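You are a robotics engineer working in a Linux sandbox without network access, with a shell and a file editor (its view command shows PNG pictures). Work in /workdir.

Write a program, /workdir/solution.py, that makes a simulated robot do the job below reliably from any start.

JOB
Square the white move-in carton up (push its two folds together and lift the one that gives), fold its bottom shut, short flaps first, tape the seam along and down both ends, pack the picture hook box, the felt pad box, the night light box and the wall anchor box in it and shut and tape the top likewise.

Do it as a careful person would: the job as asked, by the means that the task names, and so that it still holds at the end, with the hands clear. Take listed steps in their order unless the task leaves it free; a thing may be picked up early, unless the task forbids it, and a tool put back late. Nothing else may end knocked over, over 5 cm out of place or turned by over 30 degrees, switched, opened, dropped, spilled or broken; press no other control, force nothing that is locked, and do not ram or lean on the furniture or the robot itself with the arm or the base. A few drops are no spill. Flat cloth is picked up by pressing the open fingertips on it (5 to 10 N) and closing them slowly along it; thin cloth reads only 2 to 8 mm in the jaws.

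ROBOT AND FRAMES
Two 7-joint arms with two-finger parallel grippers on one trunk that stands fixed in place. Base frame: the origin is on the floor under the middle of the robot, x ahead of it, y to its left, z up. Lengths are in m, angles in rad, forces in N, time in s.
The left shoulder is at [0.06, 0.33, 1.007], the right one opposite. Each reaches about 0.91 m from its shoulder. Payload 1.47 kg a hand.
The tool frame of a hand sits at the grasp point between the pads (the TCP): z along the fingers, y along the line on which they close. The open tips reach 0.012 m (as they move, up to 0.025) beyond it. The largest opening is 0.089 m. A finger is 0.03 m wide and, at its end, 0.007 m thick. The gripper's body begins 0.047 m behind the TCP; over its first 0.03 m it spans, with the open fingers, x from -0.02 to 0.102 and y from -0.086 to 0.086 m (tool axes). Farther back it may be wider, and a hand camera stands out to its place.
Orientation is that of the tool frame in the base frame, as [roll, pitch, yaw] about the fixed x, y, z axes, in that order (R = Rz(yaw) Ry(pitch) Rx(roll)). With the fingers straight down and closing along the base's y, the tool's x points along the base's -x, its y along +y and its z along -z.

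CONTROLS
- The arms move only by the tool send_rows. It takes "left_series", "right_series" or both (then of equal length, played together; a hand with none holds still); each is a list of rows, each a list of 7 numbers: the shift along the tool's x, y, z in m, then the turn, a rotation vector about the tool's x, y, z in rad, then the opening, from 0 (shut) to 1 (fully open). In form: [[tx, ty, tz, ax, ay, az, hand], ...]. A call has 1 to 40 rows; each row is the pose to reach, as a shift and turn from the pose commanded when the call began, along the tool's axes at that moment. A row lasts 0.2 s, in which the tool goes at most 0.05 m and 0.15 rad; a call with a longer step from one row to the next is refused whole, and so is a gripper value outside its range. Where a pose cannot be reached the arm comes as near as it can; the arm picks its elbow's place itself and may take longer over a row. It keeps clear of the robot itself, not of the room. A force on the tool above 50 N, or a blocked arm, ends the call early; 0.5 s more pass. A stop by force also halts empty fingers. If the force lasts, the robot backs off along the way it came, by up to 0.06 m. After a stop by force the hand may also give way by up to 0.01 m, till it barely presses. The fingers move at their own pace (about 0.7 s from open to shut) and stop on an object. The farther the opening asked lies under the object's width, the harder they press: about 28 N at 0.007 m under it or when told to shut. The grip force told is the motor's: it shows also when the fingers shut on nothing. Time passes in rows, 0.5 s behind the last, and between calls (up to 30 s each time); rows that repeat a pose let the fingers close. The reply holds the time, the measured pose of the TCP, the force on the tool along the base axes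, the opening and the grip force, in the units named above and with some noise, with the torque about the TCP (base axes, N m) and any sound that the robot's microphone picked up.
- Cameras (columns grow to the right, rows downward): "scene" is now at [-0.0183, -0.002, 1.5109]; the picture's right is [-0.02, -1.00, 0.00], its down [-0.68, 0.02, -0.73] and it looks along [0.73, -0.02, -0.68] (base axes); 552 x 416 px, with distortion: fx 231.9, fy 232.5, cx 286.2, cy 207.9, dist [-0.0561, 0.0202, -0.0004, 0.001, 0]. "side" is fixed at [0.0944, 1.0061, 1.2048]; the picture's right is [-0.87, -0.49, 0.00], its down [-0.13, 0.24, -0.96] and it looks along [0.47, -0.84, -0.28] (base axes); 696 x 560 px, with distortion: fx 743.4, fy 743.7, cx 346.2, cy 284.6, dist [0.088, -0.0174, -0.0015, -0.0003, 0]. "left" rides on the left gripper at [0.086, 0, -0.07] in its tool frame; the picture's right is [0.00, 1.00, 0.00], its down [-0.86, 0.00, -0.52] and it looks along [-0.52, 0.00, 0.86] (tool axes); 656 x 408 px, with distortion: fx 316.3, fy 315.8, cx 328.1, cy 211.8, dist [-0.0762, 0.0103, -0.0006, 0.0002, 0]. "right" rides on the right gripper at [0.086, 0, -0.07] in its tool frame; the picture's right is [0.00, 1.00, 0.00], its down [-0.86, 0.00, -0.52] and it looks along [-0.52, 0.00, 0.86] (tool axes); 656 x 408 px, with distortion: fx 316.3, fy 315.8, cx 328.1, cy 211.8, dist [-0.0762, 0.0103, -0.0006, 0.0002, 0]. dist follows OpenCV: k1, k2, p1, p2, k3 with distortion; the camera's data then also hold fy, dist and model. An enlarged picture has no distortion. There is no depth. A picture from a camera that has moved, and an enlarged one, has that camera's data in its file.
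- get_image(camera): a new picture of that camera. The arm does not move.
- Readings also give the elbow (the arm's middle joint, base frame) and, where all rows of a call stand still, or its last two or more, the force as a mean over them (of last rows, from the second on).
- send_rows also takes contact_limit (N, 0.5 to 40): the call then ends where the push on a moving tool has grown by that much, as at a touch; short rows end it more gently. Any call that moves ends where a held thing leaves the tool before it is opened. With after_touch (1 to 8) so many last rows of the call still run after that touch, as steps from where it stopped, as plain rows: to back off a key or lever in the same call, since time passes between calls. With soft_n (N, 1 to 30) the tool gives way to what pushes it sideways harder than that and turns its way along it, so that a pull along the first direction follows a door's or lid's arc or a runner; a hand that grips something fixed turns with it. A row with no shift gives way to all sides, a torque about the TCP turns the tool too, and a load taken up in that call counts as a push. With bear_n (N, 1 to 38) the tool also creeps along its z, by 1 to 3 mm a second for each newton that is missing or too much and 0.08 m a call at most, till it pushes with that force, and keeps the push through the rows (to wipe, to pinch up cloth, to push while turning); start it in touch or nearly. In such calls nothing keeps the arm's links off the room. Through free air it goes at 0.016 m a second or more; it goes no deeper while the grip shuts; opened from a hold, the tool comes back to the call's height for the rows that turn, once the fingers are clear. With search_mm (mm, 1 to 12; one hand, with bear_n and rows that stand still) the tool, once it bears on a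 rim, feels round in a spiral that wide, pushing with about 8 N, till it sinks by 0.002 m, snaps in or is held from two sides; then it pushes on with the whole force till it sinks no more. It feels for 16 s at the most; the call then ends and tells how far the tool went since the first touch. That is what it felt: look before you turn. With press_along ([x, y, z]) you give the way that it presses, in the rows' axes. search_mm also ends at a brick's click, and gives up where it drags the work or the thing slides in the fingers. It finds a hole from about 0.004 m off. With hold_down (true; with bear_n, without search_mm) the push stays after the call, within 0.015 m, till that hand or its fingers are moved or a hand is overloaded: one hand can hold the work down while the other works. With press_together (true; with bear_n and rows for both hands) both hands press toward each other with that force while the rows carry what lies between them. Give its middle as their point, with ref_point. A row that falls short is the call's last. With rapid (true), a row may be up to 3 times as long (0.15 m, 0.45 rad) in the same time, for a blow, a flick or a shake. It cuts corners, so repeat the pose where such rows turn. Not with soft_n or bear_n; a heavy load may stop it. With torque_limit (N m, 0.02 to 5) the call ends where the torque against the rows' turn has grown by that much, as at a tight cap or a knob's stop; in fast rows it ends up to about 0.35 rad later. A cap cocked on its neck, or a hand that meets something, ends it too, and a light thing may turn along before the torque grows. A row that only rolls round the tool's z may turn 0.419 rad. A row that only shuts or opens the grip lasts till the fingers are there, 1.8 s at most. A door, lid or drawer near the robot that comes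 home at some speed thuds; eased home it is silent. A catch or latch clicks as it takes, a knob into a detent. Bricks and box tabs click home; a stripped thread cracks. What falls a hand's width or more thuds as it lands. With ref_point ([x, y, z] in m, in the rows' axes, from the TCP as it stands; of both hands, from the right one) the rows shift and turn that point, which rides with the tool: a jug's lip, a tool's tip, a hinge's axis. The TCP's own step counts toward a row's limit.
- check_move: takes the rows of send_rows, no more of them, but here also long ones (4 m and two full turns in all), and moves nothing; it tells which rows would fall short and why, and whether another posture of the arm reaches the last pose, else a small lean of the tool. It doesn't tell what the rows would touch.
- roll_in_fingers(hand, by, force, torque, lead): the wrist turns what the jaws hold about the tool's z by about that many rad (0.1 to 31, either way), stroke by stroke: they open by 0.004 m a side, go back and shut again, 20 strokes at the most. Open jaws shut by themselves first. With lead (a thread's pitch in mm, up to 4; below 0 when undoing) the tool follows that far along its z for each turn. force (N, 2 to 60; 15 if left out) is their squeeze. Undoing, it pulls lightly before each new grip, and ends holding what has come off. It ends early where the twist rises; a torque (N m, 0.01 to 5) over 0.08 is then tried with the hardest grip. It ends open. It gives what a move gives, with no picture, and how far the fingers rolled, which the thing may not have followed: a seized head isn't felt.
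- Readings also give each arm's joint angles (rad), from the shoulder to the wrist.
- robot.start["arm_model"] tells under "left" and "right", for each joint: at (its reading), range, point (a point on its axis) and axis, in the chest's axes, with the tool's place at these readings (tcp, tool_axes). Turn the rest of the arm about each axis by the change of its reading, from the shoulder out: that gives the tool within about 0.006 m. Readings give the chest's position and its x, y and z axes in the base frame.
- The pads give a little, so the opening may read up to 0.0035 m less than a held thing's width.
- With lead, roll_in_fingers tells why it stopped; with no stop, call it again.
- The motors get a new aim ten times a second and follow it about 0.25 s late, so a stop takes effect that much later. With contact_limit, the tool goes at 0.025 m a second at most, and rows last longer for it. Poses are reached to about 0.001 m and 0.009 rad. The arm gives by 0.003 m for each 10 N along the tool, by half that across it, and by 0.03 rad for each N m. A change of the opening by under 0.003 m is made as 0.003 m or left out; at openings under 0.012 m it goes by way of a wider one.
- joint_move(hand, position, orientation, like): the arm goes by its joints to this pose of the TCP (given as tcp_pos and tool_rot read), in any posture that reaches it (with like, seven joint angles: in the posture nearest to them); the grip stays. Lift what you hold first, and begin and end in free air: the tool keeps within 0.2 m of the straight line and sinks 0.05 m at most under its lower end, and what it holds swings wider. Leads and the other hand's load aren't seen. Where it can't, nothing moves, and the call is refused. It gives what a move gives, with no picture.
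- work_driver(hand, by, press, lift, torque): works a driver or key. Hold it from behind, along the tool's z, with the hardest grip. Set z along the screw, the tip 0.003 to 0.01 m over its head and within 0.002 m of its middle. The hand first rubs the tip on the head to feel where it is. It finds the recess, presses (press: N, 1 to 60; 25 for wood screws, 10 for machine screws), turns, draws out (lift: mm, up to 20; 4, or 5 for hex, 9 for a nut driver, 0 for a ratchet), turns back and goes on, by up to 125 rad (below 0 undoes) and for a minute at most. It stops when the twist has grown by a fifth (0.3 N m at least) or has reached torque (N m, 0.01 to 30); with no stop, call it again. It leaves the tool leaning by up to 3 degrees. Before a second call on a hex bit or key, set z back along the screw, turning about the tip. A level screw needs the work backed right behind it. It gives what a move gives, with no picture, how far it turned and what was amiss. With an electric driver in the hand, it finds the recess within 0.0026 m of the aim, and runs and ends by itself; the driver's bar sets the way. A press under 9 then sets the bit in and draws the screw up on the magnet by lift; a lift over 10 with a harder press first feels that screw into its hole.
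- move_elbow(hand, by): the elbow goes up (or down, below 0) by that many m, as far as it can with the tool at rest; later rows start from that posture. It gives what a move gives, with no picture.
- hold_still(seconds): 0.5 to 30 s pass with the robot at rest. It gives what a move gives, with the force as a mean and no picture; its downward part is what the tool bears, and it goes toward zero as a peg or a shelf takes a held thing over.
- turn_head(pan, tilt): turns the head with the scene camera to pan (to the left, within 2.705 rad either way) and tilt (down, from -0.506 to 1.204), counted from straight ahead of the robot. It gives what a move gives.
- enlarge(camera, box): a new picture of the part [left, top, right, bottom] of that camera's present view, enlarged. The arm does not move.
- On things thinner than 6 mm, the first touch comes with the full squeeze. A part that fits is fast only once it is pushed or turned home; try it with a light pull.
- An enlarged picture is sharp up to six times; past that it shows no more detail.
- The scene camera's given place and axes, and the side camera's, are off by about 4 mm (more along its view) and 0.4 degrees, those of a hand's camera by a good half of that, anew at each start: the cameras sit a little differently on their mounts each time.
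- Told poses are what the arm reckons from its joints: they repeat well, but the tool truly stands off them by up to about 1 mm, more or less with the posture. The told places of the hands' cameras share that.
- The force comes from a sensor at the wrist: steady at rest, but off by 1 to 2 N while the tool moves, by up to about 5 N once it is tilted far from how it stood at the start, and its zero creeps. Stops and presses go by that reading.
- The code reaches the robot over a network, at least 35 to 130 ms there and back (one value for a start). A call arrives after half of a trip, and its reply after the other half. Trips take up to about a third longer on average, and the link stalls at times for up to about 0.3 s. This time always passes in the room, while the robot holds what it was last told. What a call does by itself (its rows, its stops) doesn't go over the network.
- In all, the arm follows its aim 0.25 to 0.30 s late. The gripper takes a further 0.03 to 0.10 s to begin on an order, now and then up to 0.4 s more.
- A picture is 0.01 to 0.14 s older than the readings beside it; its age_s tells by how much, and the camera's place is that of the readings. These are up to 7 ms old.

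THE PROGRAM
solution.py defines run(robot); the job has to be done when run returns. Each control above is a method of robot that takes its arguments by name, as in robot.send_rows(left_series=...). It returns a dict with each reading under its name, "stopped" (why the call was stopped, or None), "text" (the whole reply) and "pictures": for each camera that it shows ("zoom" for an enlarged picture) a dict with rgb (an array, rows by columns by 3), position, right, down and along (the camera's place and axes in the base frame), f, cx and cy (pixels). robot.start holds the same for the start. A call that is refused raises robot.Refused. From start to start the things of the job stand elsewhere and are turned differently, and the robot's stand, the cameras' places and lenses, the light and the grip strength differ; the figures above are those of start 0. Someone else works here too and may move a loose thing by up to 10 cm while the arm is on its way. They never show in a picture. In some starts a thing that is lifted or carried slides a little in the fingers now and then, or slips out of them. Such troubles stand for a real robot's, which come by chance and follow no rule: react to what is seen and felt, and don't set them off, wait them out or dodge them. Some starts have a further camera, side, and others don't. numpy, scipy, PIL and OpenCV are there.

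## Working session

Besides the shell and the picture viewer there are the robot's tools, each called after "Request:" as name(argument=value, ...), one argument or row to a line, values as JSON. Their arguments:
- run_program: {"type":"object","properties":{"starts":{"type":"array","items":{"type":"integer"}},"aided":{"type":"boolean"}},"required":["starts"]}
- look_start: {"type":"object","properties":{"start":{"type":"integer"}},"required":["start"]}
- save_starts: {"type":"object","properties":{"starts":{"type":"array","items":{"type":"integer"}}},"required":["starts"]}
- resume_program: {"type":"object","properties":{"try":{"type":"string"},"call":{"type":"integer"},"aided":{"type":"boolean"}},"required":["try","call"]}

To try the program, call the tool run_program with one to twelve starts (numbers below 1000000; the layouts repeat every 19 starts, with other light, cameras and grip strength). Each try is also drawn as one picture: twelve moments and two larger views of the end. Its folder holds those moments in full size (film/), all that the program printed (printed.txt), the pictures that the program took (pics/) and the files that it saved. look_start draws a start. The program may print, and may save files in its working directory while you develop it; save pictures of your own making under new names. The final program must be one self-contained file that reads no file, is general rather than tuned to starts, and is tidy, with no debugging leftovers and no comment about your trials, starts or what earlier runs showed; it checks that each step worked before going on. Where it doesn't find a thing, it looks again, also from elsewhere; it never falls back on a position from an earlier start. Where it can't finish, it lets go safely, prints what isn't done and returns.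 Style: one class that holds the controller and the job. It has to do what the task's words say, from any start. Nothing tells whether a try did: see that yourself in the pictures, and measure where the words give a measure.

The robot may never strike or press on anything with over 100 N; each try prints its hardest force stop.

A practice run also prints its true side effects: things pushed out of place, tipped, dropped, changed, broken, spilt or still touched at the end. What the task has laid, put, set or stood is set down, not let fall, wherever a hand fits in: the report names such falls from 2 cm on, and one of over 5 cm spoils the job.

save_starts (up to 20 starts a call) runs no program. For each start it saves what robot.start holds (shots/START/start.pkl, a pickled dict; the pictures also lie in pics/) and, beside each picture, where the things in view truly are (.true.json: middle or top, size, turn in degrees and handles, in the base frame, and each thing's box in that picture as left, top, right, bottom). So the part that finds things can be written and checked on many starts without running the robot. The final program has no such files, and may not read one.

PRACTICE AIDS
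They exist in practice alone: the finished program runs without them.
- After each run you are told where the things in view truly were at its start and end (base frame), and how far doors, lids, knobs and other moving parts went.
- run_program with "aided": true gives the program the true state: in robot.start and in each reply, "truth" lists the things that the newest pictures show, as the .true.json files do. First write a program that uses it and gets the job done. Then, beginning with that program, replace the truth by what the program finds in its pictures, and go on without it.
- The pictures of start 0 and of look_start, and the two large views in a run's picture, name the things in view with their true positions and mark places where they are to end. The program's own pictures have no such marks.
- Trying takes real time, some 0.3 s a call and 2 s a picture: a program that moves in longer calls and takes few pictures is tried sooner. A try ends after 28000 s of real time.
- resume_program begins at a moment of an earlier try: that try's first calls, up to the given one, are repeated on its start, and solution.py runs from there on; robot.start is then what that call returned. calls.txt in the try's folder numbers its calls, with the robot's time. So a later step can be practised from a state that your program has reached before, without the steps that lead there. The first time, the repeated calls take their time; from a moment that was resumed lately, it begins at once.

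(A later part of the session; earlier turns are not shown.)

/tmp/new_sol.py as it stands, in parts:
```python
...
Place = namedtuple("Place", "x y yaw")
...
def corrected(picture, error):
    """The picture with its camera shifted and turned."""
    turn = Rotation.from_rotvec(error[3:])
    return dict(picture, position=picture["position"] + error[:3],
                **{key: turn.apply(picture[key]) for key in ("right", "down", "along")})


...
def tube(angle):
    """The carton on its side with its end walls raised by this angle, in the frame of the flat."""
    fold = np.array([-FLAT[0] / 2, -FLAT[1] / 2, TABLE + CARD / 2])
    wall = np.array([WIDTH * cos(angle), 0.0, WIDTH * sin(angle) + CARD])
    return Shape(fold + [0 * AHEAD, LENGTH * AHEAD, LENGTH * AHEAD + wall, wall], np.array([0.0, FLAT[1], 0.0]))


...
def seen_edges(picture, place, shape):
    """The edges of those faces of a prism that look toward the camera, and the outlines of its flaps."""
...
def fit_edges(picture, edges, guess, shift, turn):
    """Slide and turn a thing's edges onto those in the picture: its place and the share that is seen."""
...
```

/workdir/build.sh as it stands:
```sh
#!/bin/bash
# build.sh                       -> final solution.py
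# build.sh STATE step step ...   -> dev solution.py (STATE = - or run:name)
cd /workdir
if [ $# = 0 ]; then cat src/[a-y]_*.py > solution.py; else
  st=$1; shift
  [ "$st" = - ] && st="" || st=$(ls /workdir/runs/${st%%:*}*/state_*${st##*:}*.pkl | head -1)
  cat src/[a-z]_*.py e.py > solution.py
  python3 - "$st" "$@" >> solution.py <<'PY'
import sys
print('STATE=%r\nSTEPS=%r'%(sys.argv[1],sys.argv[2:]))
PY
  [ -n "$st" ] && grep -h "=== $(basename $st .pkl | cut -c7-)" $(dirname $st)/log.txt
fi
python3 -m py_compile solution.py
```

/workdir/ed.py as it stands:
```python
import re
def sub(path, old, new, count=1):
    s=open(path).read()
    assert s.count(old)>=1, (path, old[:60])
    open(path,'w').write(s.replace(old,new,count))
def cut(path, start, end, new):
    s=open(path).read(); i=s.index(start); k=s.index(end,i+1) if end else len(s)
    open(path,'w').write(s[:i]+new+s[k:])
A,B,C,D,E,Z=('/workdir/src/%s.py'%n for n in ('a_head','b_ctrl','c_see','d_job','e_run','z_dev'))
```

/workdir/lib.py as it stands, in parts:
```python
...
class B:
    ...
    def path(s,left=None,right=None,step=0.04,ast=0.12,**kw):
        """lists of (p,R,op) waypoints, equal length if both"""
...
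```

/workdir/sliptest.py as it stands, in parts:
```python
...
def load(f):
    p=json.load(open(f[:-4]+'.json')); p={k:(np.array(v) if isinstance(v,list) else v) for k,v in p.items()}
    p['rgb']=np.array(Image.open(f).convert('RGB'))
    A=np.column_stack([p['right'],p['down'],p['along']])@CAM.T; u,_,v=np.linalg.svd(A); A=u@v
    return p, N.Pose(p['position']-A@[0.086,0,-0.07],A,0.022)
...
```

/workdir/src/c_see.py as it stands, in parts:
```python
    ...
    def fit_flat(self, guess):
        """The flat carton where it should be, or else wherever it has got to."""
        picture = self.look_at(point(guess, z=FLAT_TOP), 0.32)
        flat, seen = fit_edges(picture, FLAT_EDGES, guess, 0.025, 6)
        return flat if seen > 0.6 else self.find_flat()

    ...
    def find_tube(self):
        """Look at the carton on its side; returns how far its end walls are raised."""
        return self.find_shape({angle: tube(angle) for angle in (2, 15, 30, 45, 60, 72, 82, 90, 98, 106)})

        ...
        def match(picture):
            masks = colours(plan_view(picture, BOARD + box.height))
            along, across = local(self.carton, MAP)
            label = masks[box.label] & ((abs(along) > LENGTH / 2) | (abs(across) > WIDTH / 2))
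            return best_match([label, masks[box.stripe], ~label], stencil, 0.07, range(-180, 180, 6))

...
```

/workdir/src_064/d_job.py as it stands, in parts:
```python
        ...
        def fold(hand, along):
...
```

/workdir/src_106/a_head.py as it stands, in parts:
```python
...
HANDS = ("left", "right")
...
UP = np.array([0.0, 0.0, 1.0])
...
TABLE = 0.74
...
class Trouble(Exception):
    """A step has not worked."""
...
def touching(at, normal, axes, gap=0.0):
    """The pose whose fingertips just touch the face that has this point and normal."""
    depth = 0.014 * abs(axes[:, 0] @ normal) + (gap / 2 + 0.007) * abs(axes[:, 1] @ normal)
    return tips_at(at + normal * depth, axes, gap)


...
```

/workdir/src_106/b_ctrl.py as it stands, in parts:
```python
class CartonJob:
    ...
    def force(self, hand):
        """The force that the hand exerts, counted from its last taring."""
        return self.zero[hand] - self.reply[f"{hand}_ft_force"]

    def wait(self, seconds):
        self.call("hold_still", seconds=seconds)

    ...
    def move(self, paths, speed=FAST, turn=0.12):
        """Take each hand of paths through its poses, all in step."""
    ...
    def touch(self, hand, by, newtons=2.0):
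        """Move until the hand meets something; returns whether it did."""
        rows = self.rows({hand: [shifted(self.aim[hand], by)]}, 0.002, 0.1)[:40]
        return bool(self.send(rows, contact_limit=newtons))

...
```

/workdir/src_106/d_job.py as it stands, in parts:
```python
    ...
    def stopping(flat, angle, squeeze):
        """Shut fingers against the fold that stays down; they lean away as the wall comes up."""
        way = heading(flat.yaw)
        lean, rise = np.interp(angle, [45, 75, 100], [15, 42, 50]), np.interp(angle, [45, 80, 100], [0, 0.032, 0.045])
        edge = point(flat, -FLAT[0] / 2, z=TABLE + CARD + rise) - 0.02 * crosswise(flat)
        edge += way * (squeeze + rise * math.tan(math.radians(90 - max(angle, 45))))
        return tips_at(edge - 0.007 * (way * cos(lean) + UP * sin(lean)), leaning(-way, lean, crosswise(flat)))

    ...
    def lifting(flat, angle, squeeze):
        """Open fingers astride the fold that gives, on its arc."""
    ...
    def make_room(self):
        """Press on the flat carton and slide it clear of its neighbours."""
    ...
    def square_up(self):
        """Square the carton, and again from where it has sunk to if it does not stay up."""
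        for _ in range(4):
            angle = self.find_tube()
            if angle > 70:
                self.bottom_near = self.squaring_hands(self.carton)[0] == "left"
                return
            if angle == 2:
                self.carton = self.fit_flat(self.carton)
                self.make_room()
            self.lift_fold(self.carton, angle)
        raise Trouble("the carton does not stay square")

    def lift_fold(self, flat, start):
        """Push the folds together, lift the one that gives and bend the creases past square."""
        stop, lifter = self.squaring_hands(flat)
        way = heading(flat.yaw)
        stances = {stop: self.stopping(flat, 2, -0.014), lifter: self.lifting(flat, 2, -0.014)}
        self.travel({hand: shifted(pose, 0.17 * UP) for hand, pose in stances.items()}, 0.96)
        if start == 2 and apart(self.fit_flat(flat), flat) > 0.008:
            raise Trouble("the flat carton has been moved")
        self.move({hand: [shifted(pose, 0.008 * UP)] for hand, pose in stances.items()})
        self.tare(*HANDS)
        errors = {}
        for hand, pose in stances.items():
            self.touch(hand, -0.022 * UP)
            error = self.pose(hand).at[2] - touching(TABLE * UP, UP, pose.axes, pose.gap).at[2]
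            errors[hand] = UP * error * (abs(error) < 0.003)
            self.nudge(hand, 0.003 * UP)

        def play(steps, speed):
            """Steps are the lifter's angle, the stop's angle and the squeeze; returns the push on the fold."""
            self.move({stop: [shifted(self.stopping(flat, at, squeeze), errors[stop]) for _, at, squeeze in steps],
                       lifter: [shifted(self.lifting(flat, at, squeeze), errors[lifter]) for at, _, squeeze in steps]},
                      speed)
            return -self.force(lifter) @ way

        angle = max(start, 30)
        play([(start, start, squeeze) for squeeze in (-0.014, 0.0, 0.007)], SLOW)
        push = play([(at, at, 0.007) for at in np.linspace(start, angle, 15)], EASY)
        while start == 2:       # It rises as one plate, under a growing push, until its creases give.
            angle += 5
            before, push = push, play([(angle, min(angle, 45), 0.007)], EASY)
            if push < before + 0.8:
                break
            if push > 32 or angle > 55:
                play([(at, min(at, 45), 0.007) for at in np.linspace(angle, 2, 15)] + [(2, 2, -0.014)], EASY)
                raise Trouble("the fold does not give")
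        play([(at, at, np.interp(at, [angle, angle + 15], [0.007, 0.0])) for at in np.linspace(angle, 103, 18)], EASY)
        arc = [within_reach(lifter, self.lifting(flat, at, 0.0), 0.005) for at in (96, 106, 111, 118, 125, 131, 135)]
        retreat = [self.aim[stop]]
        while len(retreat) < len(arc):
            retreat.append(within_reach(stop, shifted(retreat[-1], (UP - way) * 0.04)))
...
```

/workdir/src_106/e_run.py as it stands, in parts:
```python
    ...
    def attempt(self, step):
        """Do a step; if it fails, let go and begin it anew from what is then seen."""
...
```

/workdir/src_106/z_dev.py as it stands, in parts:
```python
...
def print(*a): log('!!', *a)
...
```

```bash
cd /workdir && cat > folds.py <<'EOF'
import re,glob,sys
seen=set()
for f in sorted(glob.glob(sys.argv[1] if len(sys.argv)>1 else 'runs/*/log.txt')):
    L=open(f).read().split('\n')
    i=0
    while i<len(L):
        m=re.match(r'\d+ L([-\d.,]+) F([-\d.,]+)( w[\d.]+)? R([-\d.,]+) F([-\d.,]+)( w[\d.]+)?.*\|(.*)',L[i])
        if m and i>=3 and 'TOUCH' in L[i-2] and 'TOUCH' in L[i-4]:
            row=[];lw=2;tilt=0
            for l in L[i:i+9]:
                m=re.match(r'\d+ L([-\d.,]+) F([-\d.,]+)( w[\d.]+)? R([-\d.,]+) F([-\d.,]+)( w[\d.]+)?.*\|(.*)',l)
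                if not m: break
                pl,fl,pr,fr=[list(map(float,m.group(k).split(','))) for k in(1,2,4,5)]
                F=fr if pr[2]>pl[2] else fl
                a=re.search(r'lw=(\d+)',m.group(7)); t=re.search(r'C=[-\d.,]+/-?\d+/(\d+)',m.group(7))
                if a: lw=int(a.group(1))
                if t: tilt=int(t.group(1))
                if lw>95: break
                row.append('%.0f/%.0f@%d%s'%((F[0]**2+F[1]**2)**.5,F[2],lw,'t%d'%tilt if tilt>1 else ''))
            print(f.split('/')[1],' '.join(row)); i+=8
        i+=1
EOF
python3 folds.py | awk '$1>="066"' | cut -c1-150
```

```text
066_start5 7/0@2 8/-0@2t3 10/-1@2t7 14/-3@2t12 8/-6@54t2 4/-8@85t6
066_start7 9/1@2 10/0@2t3 12/-1@2t7 17/-3@2t12 9/-8@56 4/-10@86t6
069_start1 7/0@2 7/0@2t3 9/-1@2t7 14/-3@2t12 7/-6@54 4/-7@82t6 2/-1@91
069_start2 6/0@2 7/-0@2t3 9/-1@2t7 13/-3@2t12 7/-6@54 4/-7@82t6 2/-1@94
069_start3 9/0@2 10/-0@2t3 13/-1@2t7 17/-4@2t12 8/-7@55 5/-11@85t6
069_start4 11/-0@2 12/-0@2t3 15/-2@2t7 19/-4@2t12 12/-3@2t17 21/-5@2t20 21/-2@2t20 1/0@2 1/0@2
070_start1 7/1@2 15/-2@2t11 7/-2@33
070_start3 10/0@2 9/-2@29 10/-3@34
071_start11 8/1@2 7/-1@29 9/-2@34 10/-4@38 11/-6@43 13/-9@47 14/-12@52
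071_start15 8/-0@2 7/-1@24 9/-3@32 10/-5@37 12/-7@42 14/-10@47 15/-14@52 14/-16@58
071_start18 8/0@2 15/-2@2t11 17/-3@2t12 9/-2@27t4
071_start4 10/-1@2 0/0@2 0/-0@2 0/-0@2 1/-0@2 1/-0@2
071_start4 12/-0@2 14/-2@2t10 15/-3@2t12 18/-3@2t13 22/-4@2t15 26/-6@2t16 30/-7@2t17 32/-8@2t18 0/0@2
071_start4 9/-6@2 0/0@2 0/0@2 0/0@2 1/0@2 1/-0@2
071_start4 8/-7@2 0/0@2 0/-0@2 0/-0@2 1/-1@2 1/-0@2
071_start4 8/-5@2 0/0@2 1/0@2 0/0@2 1/0@2 0/0@2
071_start4 9/-7@2 0/-0@2 0/-0@2 0/-0@2 1/0@2 1/-0@2
071_start4 5/-3@2 0/0@2 0/0@2 0/0@2 1/-0@2 1/-0@2
071_start4 15/1@2 24/-4@2t11 26/-5@2t13 29/-7@2t14 32/-8@2t16 1/0@2
071_start4 7/0@2 14/-3@2t10 16/-3@2t12 18/-4@2t13 21/-5@2t15 26/-7@2t16 30/-8@2t18 36/-10@2t19 1/0@2
072_start11 9/-0@2 18/-4@2t11 8/-4@34
072_start13 6/1@2 8/-1@21t3 7/-2@33
072_start16 7/0@2 13/-3@2t11 6/-2@33
072_start4 8/-0@2 8/-1@22t2 10/-4@32 12/-6@37 14/-9@42 16/-12@46 16/-16@52
072_start5 7/0@2 14/-2@2t11 7/-2@33
072_start6 7/0@2 13/-2@2t10 15/-2@8t9 8/-3@37
072_start8 6/0@2 13/-2@2t11 6/-2@33
072_start9 7/1@2 6/-0@28 7/-2@33 9/-4@38 11/-6@42 13/-9@47 14/-14@52 15/-18@57
079_start19 6/0@2 12/-2@4t10 6/-2@33
079_start20 7/0@2 15/-2@2t11 7/-1@33
079_start21 6/-0@2 12/-2@2t10 15/-3@2t12 7/-2@32
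079_start22 7/0@2 12/-2@15t6 7/-2@34
079_start26 6/1@2 14/-2@2t10 10/-2@21t4
079_start29 7/-0@2 15/-2@2t10 8/-2@33
079_start30 7/1@2 16/-2@2t11 7/-2@34
079_start31 6/1@2 14/-2@2t11 6/-2@33
079_start33 8/1@2 8/-2@29 8/-2@34
079_start36 7/1@2 15/-2@2t11 7/-2@34
080_start24 6/1@2 12/-1@2t11 5/-0@33
080_start34 7/-1@2 13/-2@6t8 8/-4@32
080_start37 7/1@2 13/-1@2t11 6/-1@33
080_start38 6/0@2 13/-2@2t11 13/-2@12t8
080_start39 6/0@2 15/-2@2t11 6/-2@33
080_start42 7/-1@2 8/-2@28 10/-4@33 12/-6@37 14/-9@41 15/-11@46
080_start45 7/0@2 15/-2@2t11 7/-2@33
080_start49 8/0@2 17/-3@2t11 8/-3@33
083_start50 7/0@2 15/-3@2 7/-2@2 2/-5@2 0/-0@2 0/0@2
083_start51 6/1@2 14/-2@2 6/-2@2 1/-6@2 0/-0@2 0/-0@2
083_start52 8/1@2 7/-2@2 8/-3@2 9/-4@2 10/-6@2 11/-8@2 13/-11@2 13/-14@2 3/-8@2
083_start53 7/-1@2 9/-1@2 9/-4@2 2/-3@2 1/-0@2 1/-0@2 1/-0@2
083_start54 6/1@2 13/-2@2 10/-2@2 2/-4@2 1/1@2 1/1@2
083_start55 6/0@2 5/-1@2 7/-2@2 9/-3@2 9/-5@2 2/-3@2 1/2@2 1/1@2
083_start57 7/0@2 13/-2@2 6/-2@2 2/-5@2 0/0@2 0/0@2
083_start59 6/0@2 13/-2@2 15/-3@2 7/-3@2 1/-4@2 0/0@2 1/1@2
083_start60 8/1@2 7/-2@2 8/-3@2 9/-4@2 11/-6@2 11/-8@2 2/-5@2 0/-0@2 0/-0@2
083_start62 6/-1@2 13/-2@2 16/-3@2 6/-2@2 2/-4@2 1/1@2 1/1@2
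083_start63 6/0@2 12/-2@2 14/-2@2 8/-4@2 2/-4@2 0/0@2 0/-0@2
083_start65 6/1@2 12/-2@2 6/-1@2 1/-4@2 0/0@2 1/-0@2
088_start100 6/1@2 13/-2@2 7/-1@2 2/-5@2 1/1@2 1/1@2
088_start104 7/0@2 7/-0@2 8/-3@2 2/-5@2 0/-0@2 0/0@2
088_start106 7/1@2 7/-1@2 8/-2@2 10/-4@2 11/-6@2 12/-8@2 12/-11@2 1/-4@2 0/1@2
088_start107 8/0@2 7/-1@2 8/-2@2 9/-4@2 11/-6@2 12/-8@2 13/-12@2 13/-14@2 2/-5@2
088_start108 7/1@2 13/-2@2 7/-2@2 1/-5@2 1/1@2 1/0@2
088_start109 4/-0@2 0/-0@2 0/0@2 0/-0@2 0/-0@2 0/-0@2
088_start109 7/0@2 15/-3@2 6/-2@2 2/-5@2 0/0@2 0/0@2
088_start110 7/-2@2 14/-2@2 9/-3@2 2/-3@2 0/1@2 0/1@2 0/0@2 0/0@2 0/0@2
088_start112 6/1@2 14/-2@2 7/-2@2 1/-5@2 0/-0@2 0/-0@2
088_start95 7/1@2 12/-2@2 7/-2@2 2/-4@2 0/-0@2 0/0@2
088_start96 7/0@2 15/-3@2 7/-2@2 2/-4@2 0/-0@2 0/-0@2
088_start98 7/1@2 7/-1@2 8/-2@2 9/-3@2 10/-5@2 10/-7@2 1/-4@2 0/0@2 0/0@2
089_start104 8/0@2 16/-3@2 7/-3@2 1/-5@2 0/0@2 0/0@2
089_start106 8/1@2 7/-2@2 9/-3@2 10/-4@2 12/-7@2 12/-8@2 2/-4@2 0/1@2 0/1@2
089_start109 6/0@2 6/-1@2 7/-2@2 1/-5@2 0/0@2 0/-0@2
089_start110 7/-2@2 15/-2@2 9/-3@2 2/-3@2 1/1@2 0/0@2
089_start29 7/0@2 15/-2@2 8/-3@2 2/-2@2 0/0@2 1/-0@2
090_start109 7/1@2 15/-3@2 19/-4@2 24/-6@2 9/-3@2 2/-4@2 1/-0@2 1/-0@2
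090_start29 7/1@2 15/-2@2 8/-3@2 1/-3@2 0/-0@2 0/-0@2
090_start99 7/-0@2 16/-3@2 8/-3@2 2/-2@2 0/0@2 0/0@2
096_start140 6/1@2 14/-2@2t11 6/-2@33
099_start141 7/0@2 13/-2@2t11 8/-2@24t3
099_start142 7/0@2 9/-2@18t4 7/-2@33
099_start143 7/0@2 13/-2@2t11 7/-2@32
099_start144 7/1@2 7/-1@28 8/-2@33 9/-4@37 11/-6@42 12/-8@47 13/-11@52
099_start145 7/0@2 14/-2@2t11 7/-2@33
099_start146 8/0@2 6/-1@29 8/-2@33 10/-4@37 11/-6@42 12/-9@47 13/-12@51 15/-16@56 0/-0@5
099_start146 6/-0@6 3/-0@34 3/-1@38
103_start144 7/0@2 16/-3@2t11 6/-3@33
103_start147 8/1@2 7/-2@29 9/-3@33 10/-4@38 11/-6@42
103_start148 7/-1@2 13/-2@2t10 8/-3@32
103_start149 6/1@2 13/-2@2t11 13/-2@14t7
103_start150 7/0@2 6/-1@27 8/-2@34 9/-4@38 10/-6@42 11/-8@47 13/-11@52 13/-14@57
103_start151 6/0@2 13/-2@2t11 16/-3@2t12 7/-1@31t2
107_start180 8/1@2 7/-1@28 9/-4@33 11/-5@37 13/-7@42 14/-10@47 15/-14@51
```

```bash
cd /workdir
cp v/final_106.py /tmp/new_sol.py; cat > /tmp/t3.py <<'EOF'
import sys,json; sys.path.insert(0,'/workdir')
from sliptest import *
def L(f):
    p=json.load(open(f[:-4]+'.json')); p={k:(np.array(v) if isinstance(v,list) else v) for k,v in p.items()}
    p['rgb']=np.array(Image.open(f).convert('RGB')); return N.corrected(p,np.array([0.0019,-0.0026,0.0027,-0.0038,-0.0043,-0.0016]))
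g=N.Place(0.502,-0.288,-102.6)
for n in('048','080','102','121'):
    p=L('runs/106_start180/pics/%s_zoom.png'%n)
    print(n,' '.join('%d:%.2f(%.3f,%.3f,%.0f)'%(a,s,*pl) for a in(2,6,10,15,18,26) for pl,s in[N.fit_edges(p,N.seen_edges(p,g,N.tube(a)),g,0.02,8)]))
EOF
python3 /tmp/t3.py
```

```text
048 2:0.98(0.497,-0.281,-101) 6:0.90(0.492,-0.281,-103) 10:0.86(0.481,-0.276,-101) 15:0.71(0.476,-0.275,-101) 18:0.60(0.475,-0.273,-106) 26:0.44(0.495,-0.284,-101)
080 2:0.81(0.499,-0.290,-101) 6:0.92(0.495,-0.284,-101) 10:0.88(0.489,-0.282,-101) 15:0.81(0.476,-0.279,-101) 18:0.61(0.478,-0.279,-105) 26:0.45(0.494,-0.288,-101)
102 2:0.80(0.502,-0.298,-101) 6:0.97(0.496,-0.291,-100) 10:0.89(0.491,-0.291,-102) 15:0.84(0.477,-0.287,-100) 18:0.66(0.478,-0.287,-100) 26:0.47(0.495,-0.295,-101)
121 2:0.80(0.502,-0.305,-100) 6:0.90(0.496,-0.303,-100) 10:0.88(0.491,-0.299,-101) 15:0.81(0.478,-0.294,-99) 18:0.74(0.478,-0.295,-100) 26:0.44(0.494,-0.302,-100)
```

```bash
cd /workdir && cat > /tmp/p.py <<'EOF'
from ed import *
sub(C,'''for angle in (2, 15, 30, 45, 60, 72, 82, 90, 98, 106)})''','''for angle in range(2, 107, 8)})''')
sub(D,'''            if angle > 70:
''','''            if angle > 75:
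''')
sub(D,'''            if angle == 2:
                self.carton = self.fit_flat(self.carton)
                self.make_room()
            self.lift_fold(self.carton, angle)
''','''            if angle > 10:
                self.lift_fold(self.carton, angle - 6)      # Fingers that come too high would miss the fold.
            else:
                self.carton = self.fit_flat(self.carton)
                self.make_room()
                self.lift_fold(self.carton, 2)
''')
sub(D,'''        stances = {stop: self.stopping(flat, 2, -0.014), lifter: self.lifting(flat, 2, -0.014)}
''','''        stances = {stop: self.stopping(flat, 2, -0.014), lifter: self.lifting(flat, start, -0.014)}
''')
sub(D,'''        errors = {}
        for hand, pose in stances.items():
            self.touch(hand, -0.022 * UP)
            error = self.pose(hand).at[2] - touching(TABLE * UP, UP, pose.axes, pose.gap).at[2]
''','''        errors = dict.fromkeys(HANDS, 0.0)
        for hand in stances if start == 2 else [stop]:
            self.touch(hand, -0.022 * UP)
            error = self.pose(hand).at[2] - touching(TABLE * UP, UP, *stances[hand][1:]).at[2]
''')
sub(D,'''        while start == 2:       # It rises as one plate, under a growing push, until its creases give.
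''','''        while start == 2:       # It rises as one plate, under a growing, shallow push, until its creases give.
''')
sub(D,'''            if push < before + 0.8:
''','''            if push < before + 0.8 or self.force(lifter) @ UP < -0.4 * push:
''')
EOF
PYTHONPATH=/workdir python3 /tmp/p.py; cat e.py | head -60
```

```text
def stepwise(j):
    """dev: cut the wall strokes of lay_tape into 4 mm calls"""
    go=j.go
    def slow(hand,*poses,speed=FAST,turn=0.12):
        d=poses[0].at-j.aim[hand].at
        if speed==0.006 and len(poses)==1 and abs(d[2])>0.03 and np.hypot(*d[:2])<0.005:
            a=j.aim[hand]
            for s in np.linspace(0,1,int(abs(d[2])/0.004)+1)[1:]:
                go(hand,poses[0]._replace(at=a.at+d*s),speed=speed); g=joined(j.pose('right'),inverse(j.gun_hold)); log('  note depth %.1f'%(1000*(j.middle+HEIGHT/2+CARD/2-(g.at+g.axes@ROLLER)[2])))
        else: go(hand,*poses,speed=speed,turn=turn)
    j.go=slow
def shots(j):
    j.park('right'); j.look_around(); t=j.T['red tape gun']; c=np.array(t['centre']); log('  note gun',t); j.snap(c,0.22)
    j.travel({'right':within_reach('right',Pose(c+[-0.07,0,0.19],leaning(-AHEAD,20,AHEAD),0.06))},1.03); j.picture('get_image',camera='right'); j.park('right')
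def lifts(j,n):
    j.carton=Place(0.63,-0.15,-14); j.middle=UPRIGHT
    for k in range(n):
        try:
            j.take_gun(); t0=j.reply['clock']; j.carton=Place(0.6,-0.3,-14)
            w=sum(j.gun_way(j.gun,0.145,0.055),[])
            j.go('right',*w,speed=0.025,turn=0.09); j.check_hold()
            for _ in range(3): j.nudge('right',0.002*UP)
            log('  note lift',k,'t=%.1f'%(j.reply['clock']-t0))
            j.put_gun_back()
        except Trouble as t:
            log('!!',t,k,'t=%.1f'%(j.reply['clock']-t0),j.held); j.snap(j.pose('right').at,0.3); j.withdraw(); j.look_around(); g=j.T['red tape gun']; log('  note gun',g['centre'],g.get('yaw'),g.get('tilt'))
            if g.get('tilt',0)>20 or abs(g.get('yaw',0))>60: shots(j); return
def boxlifts(j,n):
    j.carton=Place(0.3,-0.5,0)
    for k in range(n):
        box=BOXES[k%4]
        try:
            j.carton=Place(0.62,-0.4,0); hand,turn,pitch=j.take_box(box); t0=j.reply['clock']; up=j.aim[hand]; grip=joined(lying_pose(j.lastbox,BOARD),j.box_hold(box,turn,pitch))._replace(gap=None)
            for _ in range(2):
                j.travel({hand:j.packing(Place(0.6,-0.1,-14),box,0.2,15)},0.99); j.wait(2); j.travel({hand:up},0.99)
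            j.go(hand,shifted(grip,0.04*UP)); log('  note lift',k,'t=%.1f'%(j.reply['clock']-t0)); j.set_down(hand,grip); j.nudge(hand,0.1*UP); j.park(hand,height=0.98)
        except Trouble as t:
            log('!!',t,k,'t=%.1f'%(j.reply['clock']-t0),j.held); j.withdraw(); j.look_around(); g=j.T[box.name]; log('  note box',g); j.snap(g['centre'],0.12)
def halfway(j,slide):
    j.take_gun(); low,high=j.gun_way(j.gun_home,-0.17,0.05,72,slide)
    j.go('right',*low[:3],speed=EASY,turn=0.07); j.held['right']=None; j.grip('right',0.06); j.nudge('right',0.12*UP); j.park('right'); j.look_around()
    log('  note home',P(j.gun_home)); j.attempt(j.fetch_gun); log('  note after',P(j.find_gun()),'home',P(j.gun_home))
def gun_truth(j,tag):
    j.look_around(); g=j.cur.get('red tape gun'); c=j.cur.get('C',{})
    log('  note',tag,g and (g['centre'],g.get('yaw'),g.get('tilt'),g['handles'][0]),'carton',c.get('centre'),c.get('yaw'))
def drops(j,*cases):
    for back,share in cases:
        j.take_gun()
        low,high=j.gun_way(j.gun_home,-0.17,j.middle+HEIGHT/2-TAPE_ENDS[j.middle]-TABLE,72,0.4) if back else j.gun_way(j.gun,0.144,0.055)
        k=int(share); j.go('right',*low,*high[:(k+3 if back else k)],speed=0.025,turn=0.09); j.held['right']=None
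        rest=(high[:k+3][::-1][1:]+low[::-1])[:4] if back else high[k:]+[high[-1]]
        try: j.go('right',rest[0],rest[min(1,len(rest)-1)]._replace(gap=0.034),speed=0.025,turn=0.09)
        except Trouble as t: log('  note',t)
        j.wait(2); j.withdraw(); gun_truth(j,'DROPPED %s'%((back,share),)); j.snap((0.68,-0.38,0.78),0.36); j.save('drop%d'%j.n)
        j.attempt(j.fetch_gun); gun_truth(j,'FETCHED')
```

```bash
cd /workdir && cat >> e.py <<'EOF'
def ajar(j,*tops):
    """dev: break off the lift at these angles in turn, then let square_up finish"""
    tops=list(tops); move=j.move; lift=j.lift_fold
    def cut(paths,*a,**k):
        n=[len(p) for p in paths.values()]
        if tops and n==[18,18]:
            top=tops.pop(0); keep=int((np.linspace(j.a0,103,18)<=top).sum())
            move({h:p[:max(keep,1)] for h,p in paths.items()},*a,**k)
            if top>103: j.wait(top-103)
            raise Trouble('dev break at %d'%top)
        return move(paths,*a,**k)
    def lift_fold(flat,start):
        j.a0=max(start,35); log('  note LIFT from',start,P(flat)); return lift(flat,start)
    j.move=cut; j.lift_fold=lift_fold
    j.attempt(j.square_up)
EOF
./build.sh - '0:1' 'ajar(j,62,75,90,103,110)' && echo ok
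```

```text
ok
```

Request:
run_program(
  starts=[180,167,175,146],
  aided=true,
)

```text
start 180: the program ran to its end; ended at 333 s after 141 calls; force stops 0; side effects: none; picture: runs/108_start180/film.png
truly, at the start (base frame, m): picture hook box middle [0.69, 0.113, 0.766], turned -175.0 degrees; white move-in carton inside top [0.601, -0.226, 0.818], turned -100.0 degrees; felt pad box middle [0.575, 0.103, 0.763], turned -175.0 degrees; night light box middle [0.699, 0.013, 0.768], turned -175.0 degrees; wall anchor box middle [0.583, 0.003, 0.765], turned -175.0 degrees; white move-in carton back bottom flap middle [0.532, -0.366, 0.751], turned to 0.0 degrees (shut 90.0, open 0.0); white move-in carton front bottom flap middle [0.557, -0.219, 0.742], turned to 0.0 degrees (shut 90.0, open 0.0); white move-in carton left bottom flap middle [0.567, -0.185, 0.748], turned to 0.0 degrees (shut 90.0, open 0.0); white move-in carton right bottom flap middle [0.53, -0.402, 0.744], turned to -0.0 degrees (shut 90.0, open 0.0); white move-in carton back wall middle [0.62, -0.381, 0.751], turned to 178.0 degrees (shut 90.0, open 0.0); white move-in carton left wall middle [0.651, -0.199, 0.748], turned to 2.0 degrees (shut 90.0, open 0.0); white move-in carton right wall middle [0.614, -0.416, 0.744], turned to 2.0 degrees (shut 90.0, open 0.0); white move-in carton back top flap middle [0.707, -0.396, 0.751], turned to 0.0 degrees (shut 90.0, open 0.0); white move-in carton front top flap middle [0.733, -0.248, 0.742], turned to 0.0 degrees (shut 90.0, open 0.0); white move-in carton left top flap middle [0.735, -0.213, 0.748], turned to 0.0 degrees (shut 90.0, open 0.0); red tape gun middle [0.586, -0.562, 0.769], turned 7.0 degrees
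truly, at the end (base frame, m): white move-in carton middle [0.483, -0.193, 0.742], turned -79.0 degrees; picture hook box middle [0.69, 0.113, 0.766], turned -175.0 degrees; white move-in carton inside top [0.439, -0.201, 0.818], turned -79.0 degrees; felt pad box middle [0.575, 0.103, 0.763], turned -175.0 degrees; night light box middle [0.699, 0.013, 0.768], turned -175.0 degrees; wall anchor box middle [0.583, 0.004, 0.765], turned -175.0 degrees; white move-in carton right wall middle [0.504, -0.299, 0.819], turned to 92.8 degrees (shut 90.0, open 0.0); white move-in carton right bottom flap middle [0.421, -0.315, 0.819], turned to -0.2 degrees (shut 90.0, open 0.0); white move-in carton right top flap middle [0.587, -0.283, 0.819], turned to -0.3 degrees (shut 90.0, open 0.0); white move-in carton back wall middle [0.482, -0.185, 0.895], turned to 87.2 degrees (shut 90.0, open 0.0); white move-in carton back bottom flap middle [0.394, -0.202, 0.895], turned to 0.7 degrees (shut 90.0, open 0.0); white move-in carton back top flap middle [0.569, -0.168, 0.895], turned to 0.3 degrees (shut 90.0, open 0.0); red tape gun middle [0.586, -0.562, 0.769], turned 7.0 degrees; white move-in carton left wall middle [0.461, -0.079, 0.819], turned to 92.8 degrees (shut 90.0, open 0.0); white move-in carton left bottom flap middle [0.377, -0.095, 0.819], turned to 0.0 degrees (shut 90.0, open 0.0); white move-in carton front bottom flap middle [0.396, -0.21, 0.742], turned to 1.0 degrees (shut 90.0, open 0.0)
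truly, parts that move: white move-in carton back bottom flap turns from 90 (shut) to 0 (open) degrees: 0 at the start, 0 to 0.7 on the way, 0.7 at the end; white move-in carton front bottom flap turns from 90 (shut) to 0 (open) degrees: 0 at the start, 0 to 1.2 on the way, 1 at the end; white move-in carton left bottom flap turns from 90 (shut) to 0 (open) degrees: 0 at the start, 0 to 0 on the way, 0 at the end; white move-in carton right bottom flap turns from 90 (shut) to 0 (open) degrees: -0 at the start, -0.2 to -0 on the way, -0.2 at the end; white move-in carton back wall turns from 90 (shut) to 0 (open) degrees: 178 at the start, 45 to 178 on the way, 87.2 at the end; white move-in carton left wall turns from 90 (shut) to 0 (open) degrees: 2 at the start, 2 to 135 on the way, 92.8 at the end; white move-in carton right wall turns from 90 (shut) to 0 (open) degrees: 2 at the start, 2 to 135 on the way, 92.8 at the end; white move-in carton back top flap turns from 90 (shut) to 0 (open) degrees: 0 at the start, 0 to 0.7 on the way, 0.3 at the end

start 167: the program ran to its end; ended at 361 s after 176 calls; force stops 0; side effects: none; picture: runs/108_start167/film.png
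truly, at the start (base frame, m): picture hook box middle [0.682, 0.032, 0.766], turned 79.0 degrees; white move-in carton inside top [0.754, -0.347, 0.818], turned 90.0 degrees; felt pad box middle [0.704, 0.146, 0.763], turned 79.0 degrees; night light box middle [0.584, 0.05, 0.768], turned 79.0 degrees; wall anchor box middle [0.606, 0.164, 0.765], turned 79.0 degrees; white move-in carton left top flap middle [0.624, -0.382, 0.748], turned to 0.0 degrees (shut 90.0, open 0.0); white move-in carton front top flap middle [0.62, -0.347, 0.742], turned to 0.0 degrees (shut 90.0, open 0.0); spares board middle [0.644, 0.098, 0.744], turned 79.0 degrees; white move-in carton back top flap middle [0.62, -0.197, 0.751], turned to 0.0 degrees (shut 90.0, open 0.0); white move-in carton left wall middle [0.709, -0.382, 0.748], turned to 2.0 degrees (shut 90.0, open 0.0); white move-in carton right top flap middle [0.624, -0.162, 0.744], turned to -0.0 degrees (shut 90.0, open 0.0); white move-in carton back wall middle [0.709, -0.197, 0.751], turned to 178.0 degrees (shut 90.0, open 0.0); white move-in carton left bottom flap middle [0.794, -0.382, 0.748], turned to 0.0 degrees (shut 90.0, open 0.0)
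truly, at the end (base frame, m): white move-in carton middle [0.569, -0.482, 0.742], turned 97.0 degrees; picture hook box middle [0.682, 0.032, 0.766], turned 79.0 degrees; white move-in carton inside top [0.613, -0.477, 0.818], turned 97.0 degrees; felt pad box middle [0.704, 0.146, 0.763], turned 79.0 degrees; night light box middle [0.584, 0.05, 0.768], turned 79.0 degrees; wall anchor box middle [0.606, 0.164, 0.765], turned 79.0 degrees; white move-in carton left top flap middle [0.491, -0.545, 0.792], turned to 0.1 degrees (shut 90.0, open 0.0); white move-in carton left wall middle [0.576, -0.534, 0.792], turned to 38.3 degrees (shut 90.0, open 0.0); white move-in carton back top flap middle [0.466, -0.377, 0.838], turned to 0.3 degrees (shut 90.0, open 0.0); white move-in carton front top flap middle [0.481, -0.493, 0.742], turned to 0.0 degrees (shut 90.0, open 0.0); white move-in carton back wall middle [0.555, -0.366, 0.839], turned to 141.7 degrees (shut 90.0, open 0.0); white move-in carton left bottom flap middle [0.66, -0.524, 0.792], turned to 0.1 degrees (shut 90.0, open 0.0); white move-in carton right top flap middle [0.464, -0.324, 0.789], turned to -0.1 degrees (shut 90.0, open 0.0)
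truly, parts that move: white move-in carton left top flap turns from 90 (shut) to 0 (open) degrees: 0 at the start, 0 to 0.1 on the way, 0.1 at the end; white move-in carton front top flap turns from 90 (shut) to 0 (open) degrees: 0 at the start, 0 to 0.2 on the way, 0 at the end; white move-in carton back top flap turns from 90 (shut) to 0 (open) degrees: 0 at the start, 0 to 0.3 on the way, 0.3 at the end; white move-in carton left wall turns from 90 (shut) to 0 (open) degrees: 2 at the start, 2 to 87.2 on the way, 38.3 at the end; white move-in carton right top flap turns from 90 (shut) to 0 (open) degrees: -0 at the start, -0.1 to -0 on the way, -0.1 at the end; white move-in carton back wall turns from 90 (shut) to 0 (open) degrees: 178 at the start, 92.8 to 178 on the way, 141.7 at the end; white move-in carton left bottom flap turns from 90 (shut) to 0 (open) degrees: 0 at the start, 0 to 0.1 on the way, 0.1 at the end; white move-in carton right wall turns from 90 (shut) to 0 (open) degrees: 2 at the start, 2 to 87.2 on the way, 38.3 at the end

start 175: the program ran to its end; ended at 348 s after 143 calls; force stops 0; side effects: none; picture: runs/108_start175/film.png
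truly, at the start (base frame, m): white move-in carton middle [0.628, -0.256, 0.742], turned -120.0 degrees; picture hook box middle [0.729, 0.182, 0.766], turned 109.0 degrees; white move-in carton inside top [0.59, -0.234, 0.818], turned -120.0 degrees; felt pad box middle [0.691, 0.292, 0.763], turned 109.0 degrees; night light box middle [0.635, 0.149, 0.768], turned 109.0 degrees; wall anchor box middle [0.596, 0.258, 0.765], turned 109.0 degrees; white move-in carton back bottom flap middle [0.476, -0.342, 0.751], turned to 0.0 degrees (shut 90.0, open 0.0); white move-in carton right bottom flap middle [0.462, -0.374, 0.744], turned to -0.0 degrees (shut 90.0, open 0.0); white move-in carton front bottom flap middle [0.552, -0.212, 0.742], turned to 0.0 degrees (shut 90.0, open 0.0); white move-in carton left bottom flap middle [0.573, -0.183, 0.748], turned to 0.0 degrees (shut 90.0, open 0.0); white move-in carton back wall middle [0.553, -0.386, 0.751], turned to 178.0 degrees (shut 90.0, open 0.0); white move-in carton left wall middle [0.646, -0.226, 0.748], turned to 2.0 degrees (shut 90.0, open 0.0); white move-in carton back top flap middle [0.63, -0.431, 0.751], turned to 0.0 degrees (shut 90.0, open 0.0); white move-in carton front top flap middle [0.705, -0.301, 0.742], turned to 0.0 degrees (shut 90.0, open 0.0); white move-in carton left top flap middle [0.72, -0.269, 0.748], turned to 0.0 degrees (shut 90.0, open 0.0)
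truly, at the end (base frame, m): white move-in carton middle [0.568, -0.133, 0.742], turned -91.0 degrees; picture hook box middle [0.729, 0.182, 0.766], turned 109.0 degrees; white move-in carton inside top [0.523, -0.132, 0.818], turned -91.0 degrees; felt pad box middle [0.691, 0.292, 0.763], turned 109.0 degrees; night light box middle [0.635, 0.149, 0.768], turned 109.0 degrees; wall anchor box middle [0.596, 0.258, 0.765], turned 109.0 degrees; white move-in carton right wall middle [0.567, -0.241, 0.819], turned to 92.9 degrees (shut 90.0, open 0.0); white move-in carton right bottom flap middle [0.482, -0.24, 0.818], turned to 0.3 degrees (shut 90.0, open 0.0); white move-in carton right top flap middle [0.652, -0.242, 0.818], turned to 0.4 degrees (shut 90.0, open 0.0); white move-in carton back wall middle [0.568, -0.125, 0.895], turned to 87.1 degrees (shut 90.0, open 0.0); white move-in carton back bottom flap middle [0.479, -0.124, 0.895], turned to 0.6 degrees (shut 90.0, open 0.0); white move-in carton back top flap middle [0.657, -0.126, 0.895], turned to 0.6 degrees (shut 90.0, open 0.0); spares board middle [0.663, 0.22, 0.744], turned 109.0 degrees; red tape gun middle [0.617, -0.576, 0.769], turned -14.0 degrees; white move-in carton left wall middle [0.569, -0.017, 0.819], turned to 92.9 degrees (shut 90.0, open 0.0); white move-in carton left bottom flap middle [0.484, -0.016, 0.819], turned to -0.0 degrees (shut 90.0, open 0.0)
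truly, parts that move: white move-in carton back bottom flap turns from 90 (shut) to 0 (open) degrees: 0 at the start, 0 to 0.6 on the way, 0.6 at the end; white move-in carton right bottom flap turns from 90 (shut) to 0 (open) degrees: -0 at the start, -0 to 0.7 on the way, 0.3 at the end; white move-in carton front bottom flap turns from 90 (shut) to 0 (open) degrees: 0 at the start, 0 to 1.1 on the way, 0.8 at the end; white move-in carton left bottom flap turns from 90 (shut) to 0 (open) degrees: 0 at the start, -0.1 to 0 on the way, -0 at the end; white move-in carton back wall turns from 90 (shut) to 0 (open) degrees: 178 at the start, 45 to 178 on the way, 87.1 at the end; white move-in carton left wall turns from 90 (shut) to 0 (open) degrees: 2 at the start, 2 to 135 on the way, 92.9 at the end; white move-in carton back top flap turns from 90 (shut) to 0 (open) degrees: 0 at the start, 0 to 0.6 on the way, 0.6 at the end; white move-in carton front top flap turns from 90 (shut) to 0 (open) degrees: 0 at the start, 0 to 1.3 on the way, 1 at the end

start 146: the program ran to its end; ended at 337 s after 136 calls; force stops 0; side effects: none; picture: runs/108_start146/film.png
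truly, at the start (base frame, m): white move-in carton middle [0.6, -0.183, 0.742], turned -91.0 degrees; picture hook box middle [0.696, 0.106, 0.766], turned 179.0 degrees; white move-in carton inside top [0.556, -0.183, 0.818], turned -91.0 degrees; felt pad box middle [0.58, 0.109, 0.763], turned 179.0 degrees; night light box middle [0.694, 0.006, 0.768], turned 179.0 degrees; wall anchor box middle [0.578, 0.009, 0.765], turned 179.0 degrees; white move-in carton back bottom flap middle [0.51, -0.332, 0.751], turned to 0.0 degrees (shut 90.0, open 0.0); white move-in carton front bottom flap middle [0.512, -0.182, 0.742], turned to 0.0 degrees (shut 90.0, open 0.0); white move-in carton right bottom flap middle [0.513, -0.367, 0.744], turned to -0.0 degrees (shut 90.0, open 0.0); white move-in carton left bottom flap middle [0.516, -0.147, 0.748], turned to 0.0 degrees (shut 90.0, open 0.0); white move-in carton back wall middle [0.598, -0.333, 0.751], turned to 178.0 degrees (shut 90.0, open 0.0); white move-in carton right wall middle [0.598, -0.368, 0.744], turned to 2.0 degrees (shut 90.0, open 0.0); white move-in carton left wall middle [0.601, -0.148, 0.748], turned to 2.0 degrees (shut 90.0, open 0.0); white move-in carton back top flap middle [0.687, -0.334, 0.751], turned to 0.0 degrees (shut 90.0, open 0.0); white move-in carton front top flap middle [0.689, -0.184, 0.742], turned to 0.0 degrees (shut 90.0, open 0.0); white move-in carton right top flap middle [0.683, -0.369, 0.744], turned to -0.0 degrees (shut 90.0, open 0.0)
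truly, at the end (base frame, m): white move-in carton middle [0.505, -0.255, 0.742], turned -70.0 degrees; picture hook box middle [0.689, 0.101, 0.766], turned -177.0 degrees; white move-in carton inside top [0.463, -0.271, 0.818], turned -70.0 degrees; felt pad box middle [0.574, 0.095, 0.763], turned -177.0 degrees; night light box middle [0.694, 0.001, 0.768], turned -177.0 degrees; wall anchor box middle [0.578, -0.005, 0.765], turned -177.0 degrees; white move-in carton right wall middle [0.542, -0.357, 0.819], turned to 92.9 degrees (shut 90.0, open 0.0); white move-in carton right bottom flap middle [0.462, -0.386, 0.819], turned to -0.2 degrees (shut 90.0, open 0.0); white move-in carton right top flap middle [0.622, -0.328, 0.818], turned to 0.1 degrees (shut 90.0, open 0.0); white move-in carton back wall middle [0.502, -0.248, 0.895], turned to 87.1 degrees (shut 90.0, open 0.0); white move-in carton back bottom flap middle [0.419, -0.279, 0.895], turned to 0.6 degrees (shut 90.0, open 0.0); white move-in carton back top flap middle [0.586, -0.218, 0.895], turned to 0.6 degrees (shut 90.0, open 0.0); red tape gun middle [0.697, -0.53, 0.769], turned 21.0 degrees; white move-in carton left wall middle [0.465, -0.147, 0.819], turned to 92.9 degrees (shut 90.0, open 0.0); white move-in carton left bottom flap middle [0.386, -0.176, 0.819], turned to -0.0 degrees (shut 90.0, open 0.0); white move-in carton front bottom flap middle [0.421, -0.286, 0.742], turned to 0.9 degrees (shut 90.0, open 0.0)
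truly, parts that move: white move-in carton back bottom flap turns from 90 (shut) to 0 (open) degrees: 0 at the start, 0 to 0.6 on the way, 0.6 at the end; white move-in carton front bottom flap turns from 90 (shut) to 0 (open) degrees: 0 at the start, 0 to 1.2 on the way, 0.9 at the end; white move-in carton right bottom flap turns from 90 (shut) to 0 (open) degrees: -0 at the start, -0.2 to -0 on the way, -0.2 at the end; white move-in carton left bottom flap turns from 90 (shut) to 0 (open) degrees: 0 at the start, -0.1 to 0 on the way, -0 at the end; white move-in carton back wall turns from 90 (shut) to 0 (open) degrees: 178 at the start, 45 to 178 on the way, 87.1 at the end; white move-in carton right wall turns from 90 (shut) to 0 (open) degrees: 2 at the start, 2 to 135 on the way, 92.9 at the end; white move-in carton left wall turns from 90 (shut) to 0 (open) degrees: 2 at the start, 2 to 135 on the way, 92.9 at the end; white move-in carton back top flap turns from 90 (shut) to 0 (open) degrees: 0 at the start, 0 to 0.6 on the way, 0.6 at the end
```

```bash
cd /workdir; ls runs | tail -8; ls v/*.py; diff -r src src_106
```

```text
106_start180
106_start181
106_start182
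107_start180
108_start146
108_start167
108_start175
108_start180
v/final_086.py
v/final_092.py
v/final_094.py
v/final_095.py
v/final_104.py
v/final_106.py
diff -r src/c_see.py src_106/c_see.py
107c107
<         return self.find_shape({angle: tube(angle) for angle in range(2, 107, 8)})
---
>         return self.find_shape({angle: tube(angle) for angle in (2, 15, 30, 45, 60, 72, 82, 90, 98, 106)})
diff -r src/d_job.py src_106/d_job.py
112c112
<             if angle > 75:
---
>             if angle > 70:
115,117c115
<             if angle > 10:
<                 self.lift_fold(self.carton, angle - 6)      # Fingers that come too high would miss the fold.
<             else:
---
>             if angle == 2:
120c118
<                 self.lift_fold(self.carton, 2)
---
>             self.lift_fold(self.carton, angle)
127c125
<         stances = {stop: self.stopping(flat, 2, -0.014), lifter: self.lifting(flat, start, -0.014)}
---
>         stances = {stop: self.stopping(flat, 2, -0.014), lifter: self.lifting(flat, 2, -0.014)}
133,134c131,132
<         errors = dict.fromkeys(HANDS, 0.0)
<         for hand in stances if start == 2 else [stop]:
---
>         errors = {}
>         for hand, pose in stances.items():
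136c134
<             error = self.pose(hand).at[2] - touching(TABLE * UP, UP, *stances[hand][1:]).at[2]
---
>             error = self.pose(hand).at[2] - touching(TABLE * UP, UP, pose.axes, pose.gap).at[2]
150c148
<         while start == 2:       # It rises as one plate, under a growing, shallow push, until its creases give.
---
>         while start == 2:       # It rises as one plate, under a growing push, until its creases give.
153c151
<             if push < before + 0.8 or self.force(lifter) @ UP < -0.4 * push:
---
>             if push < before + 0.8:
```

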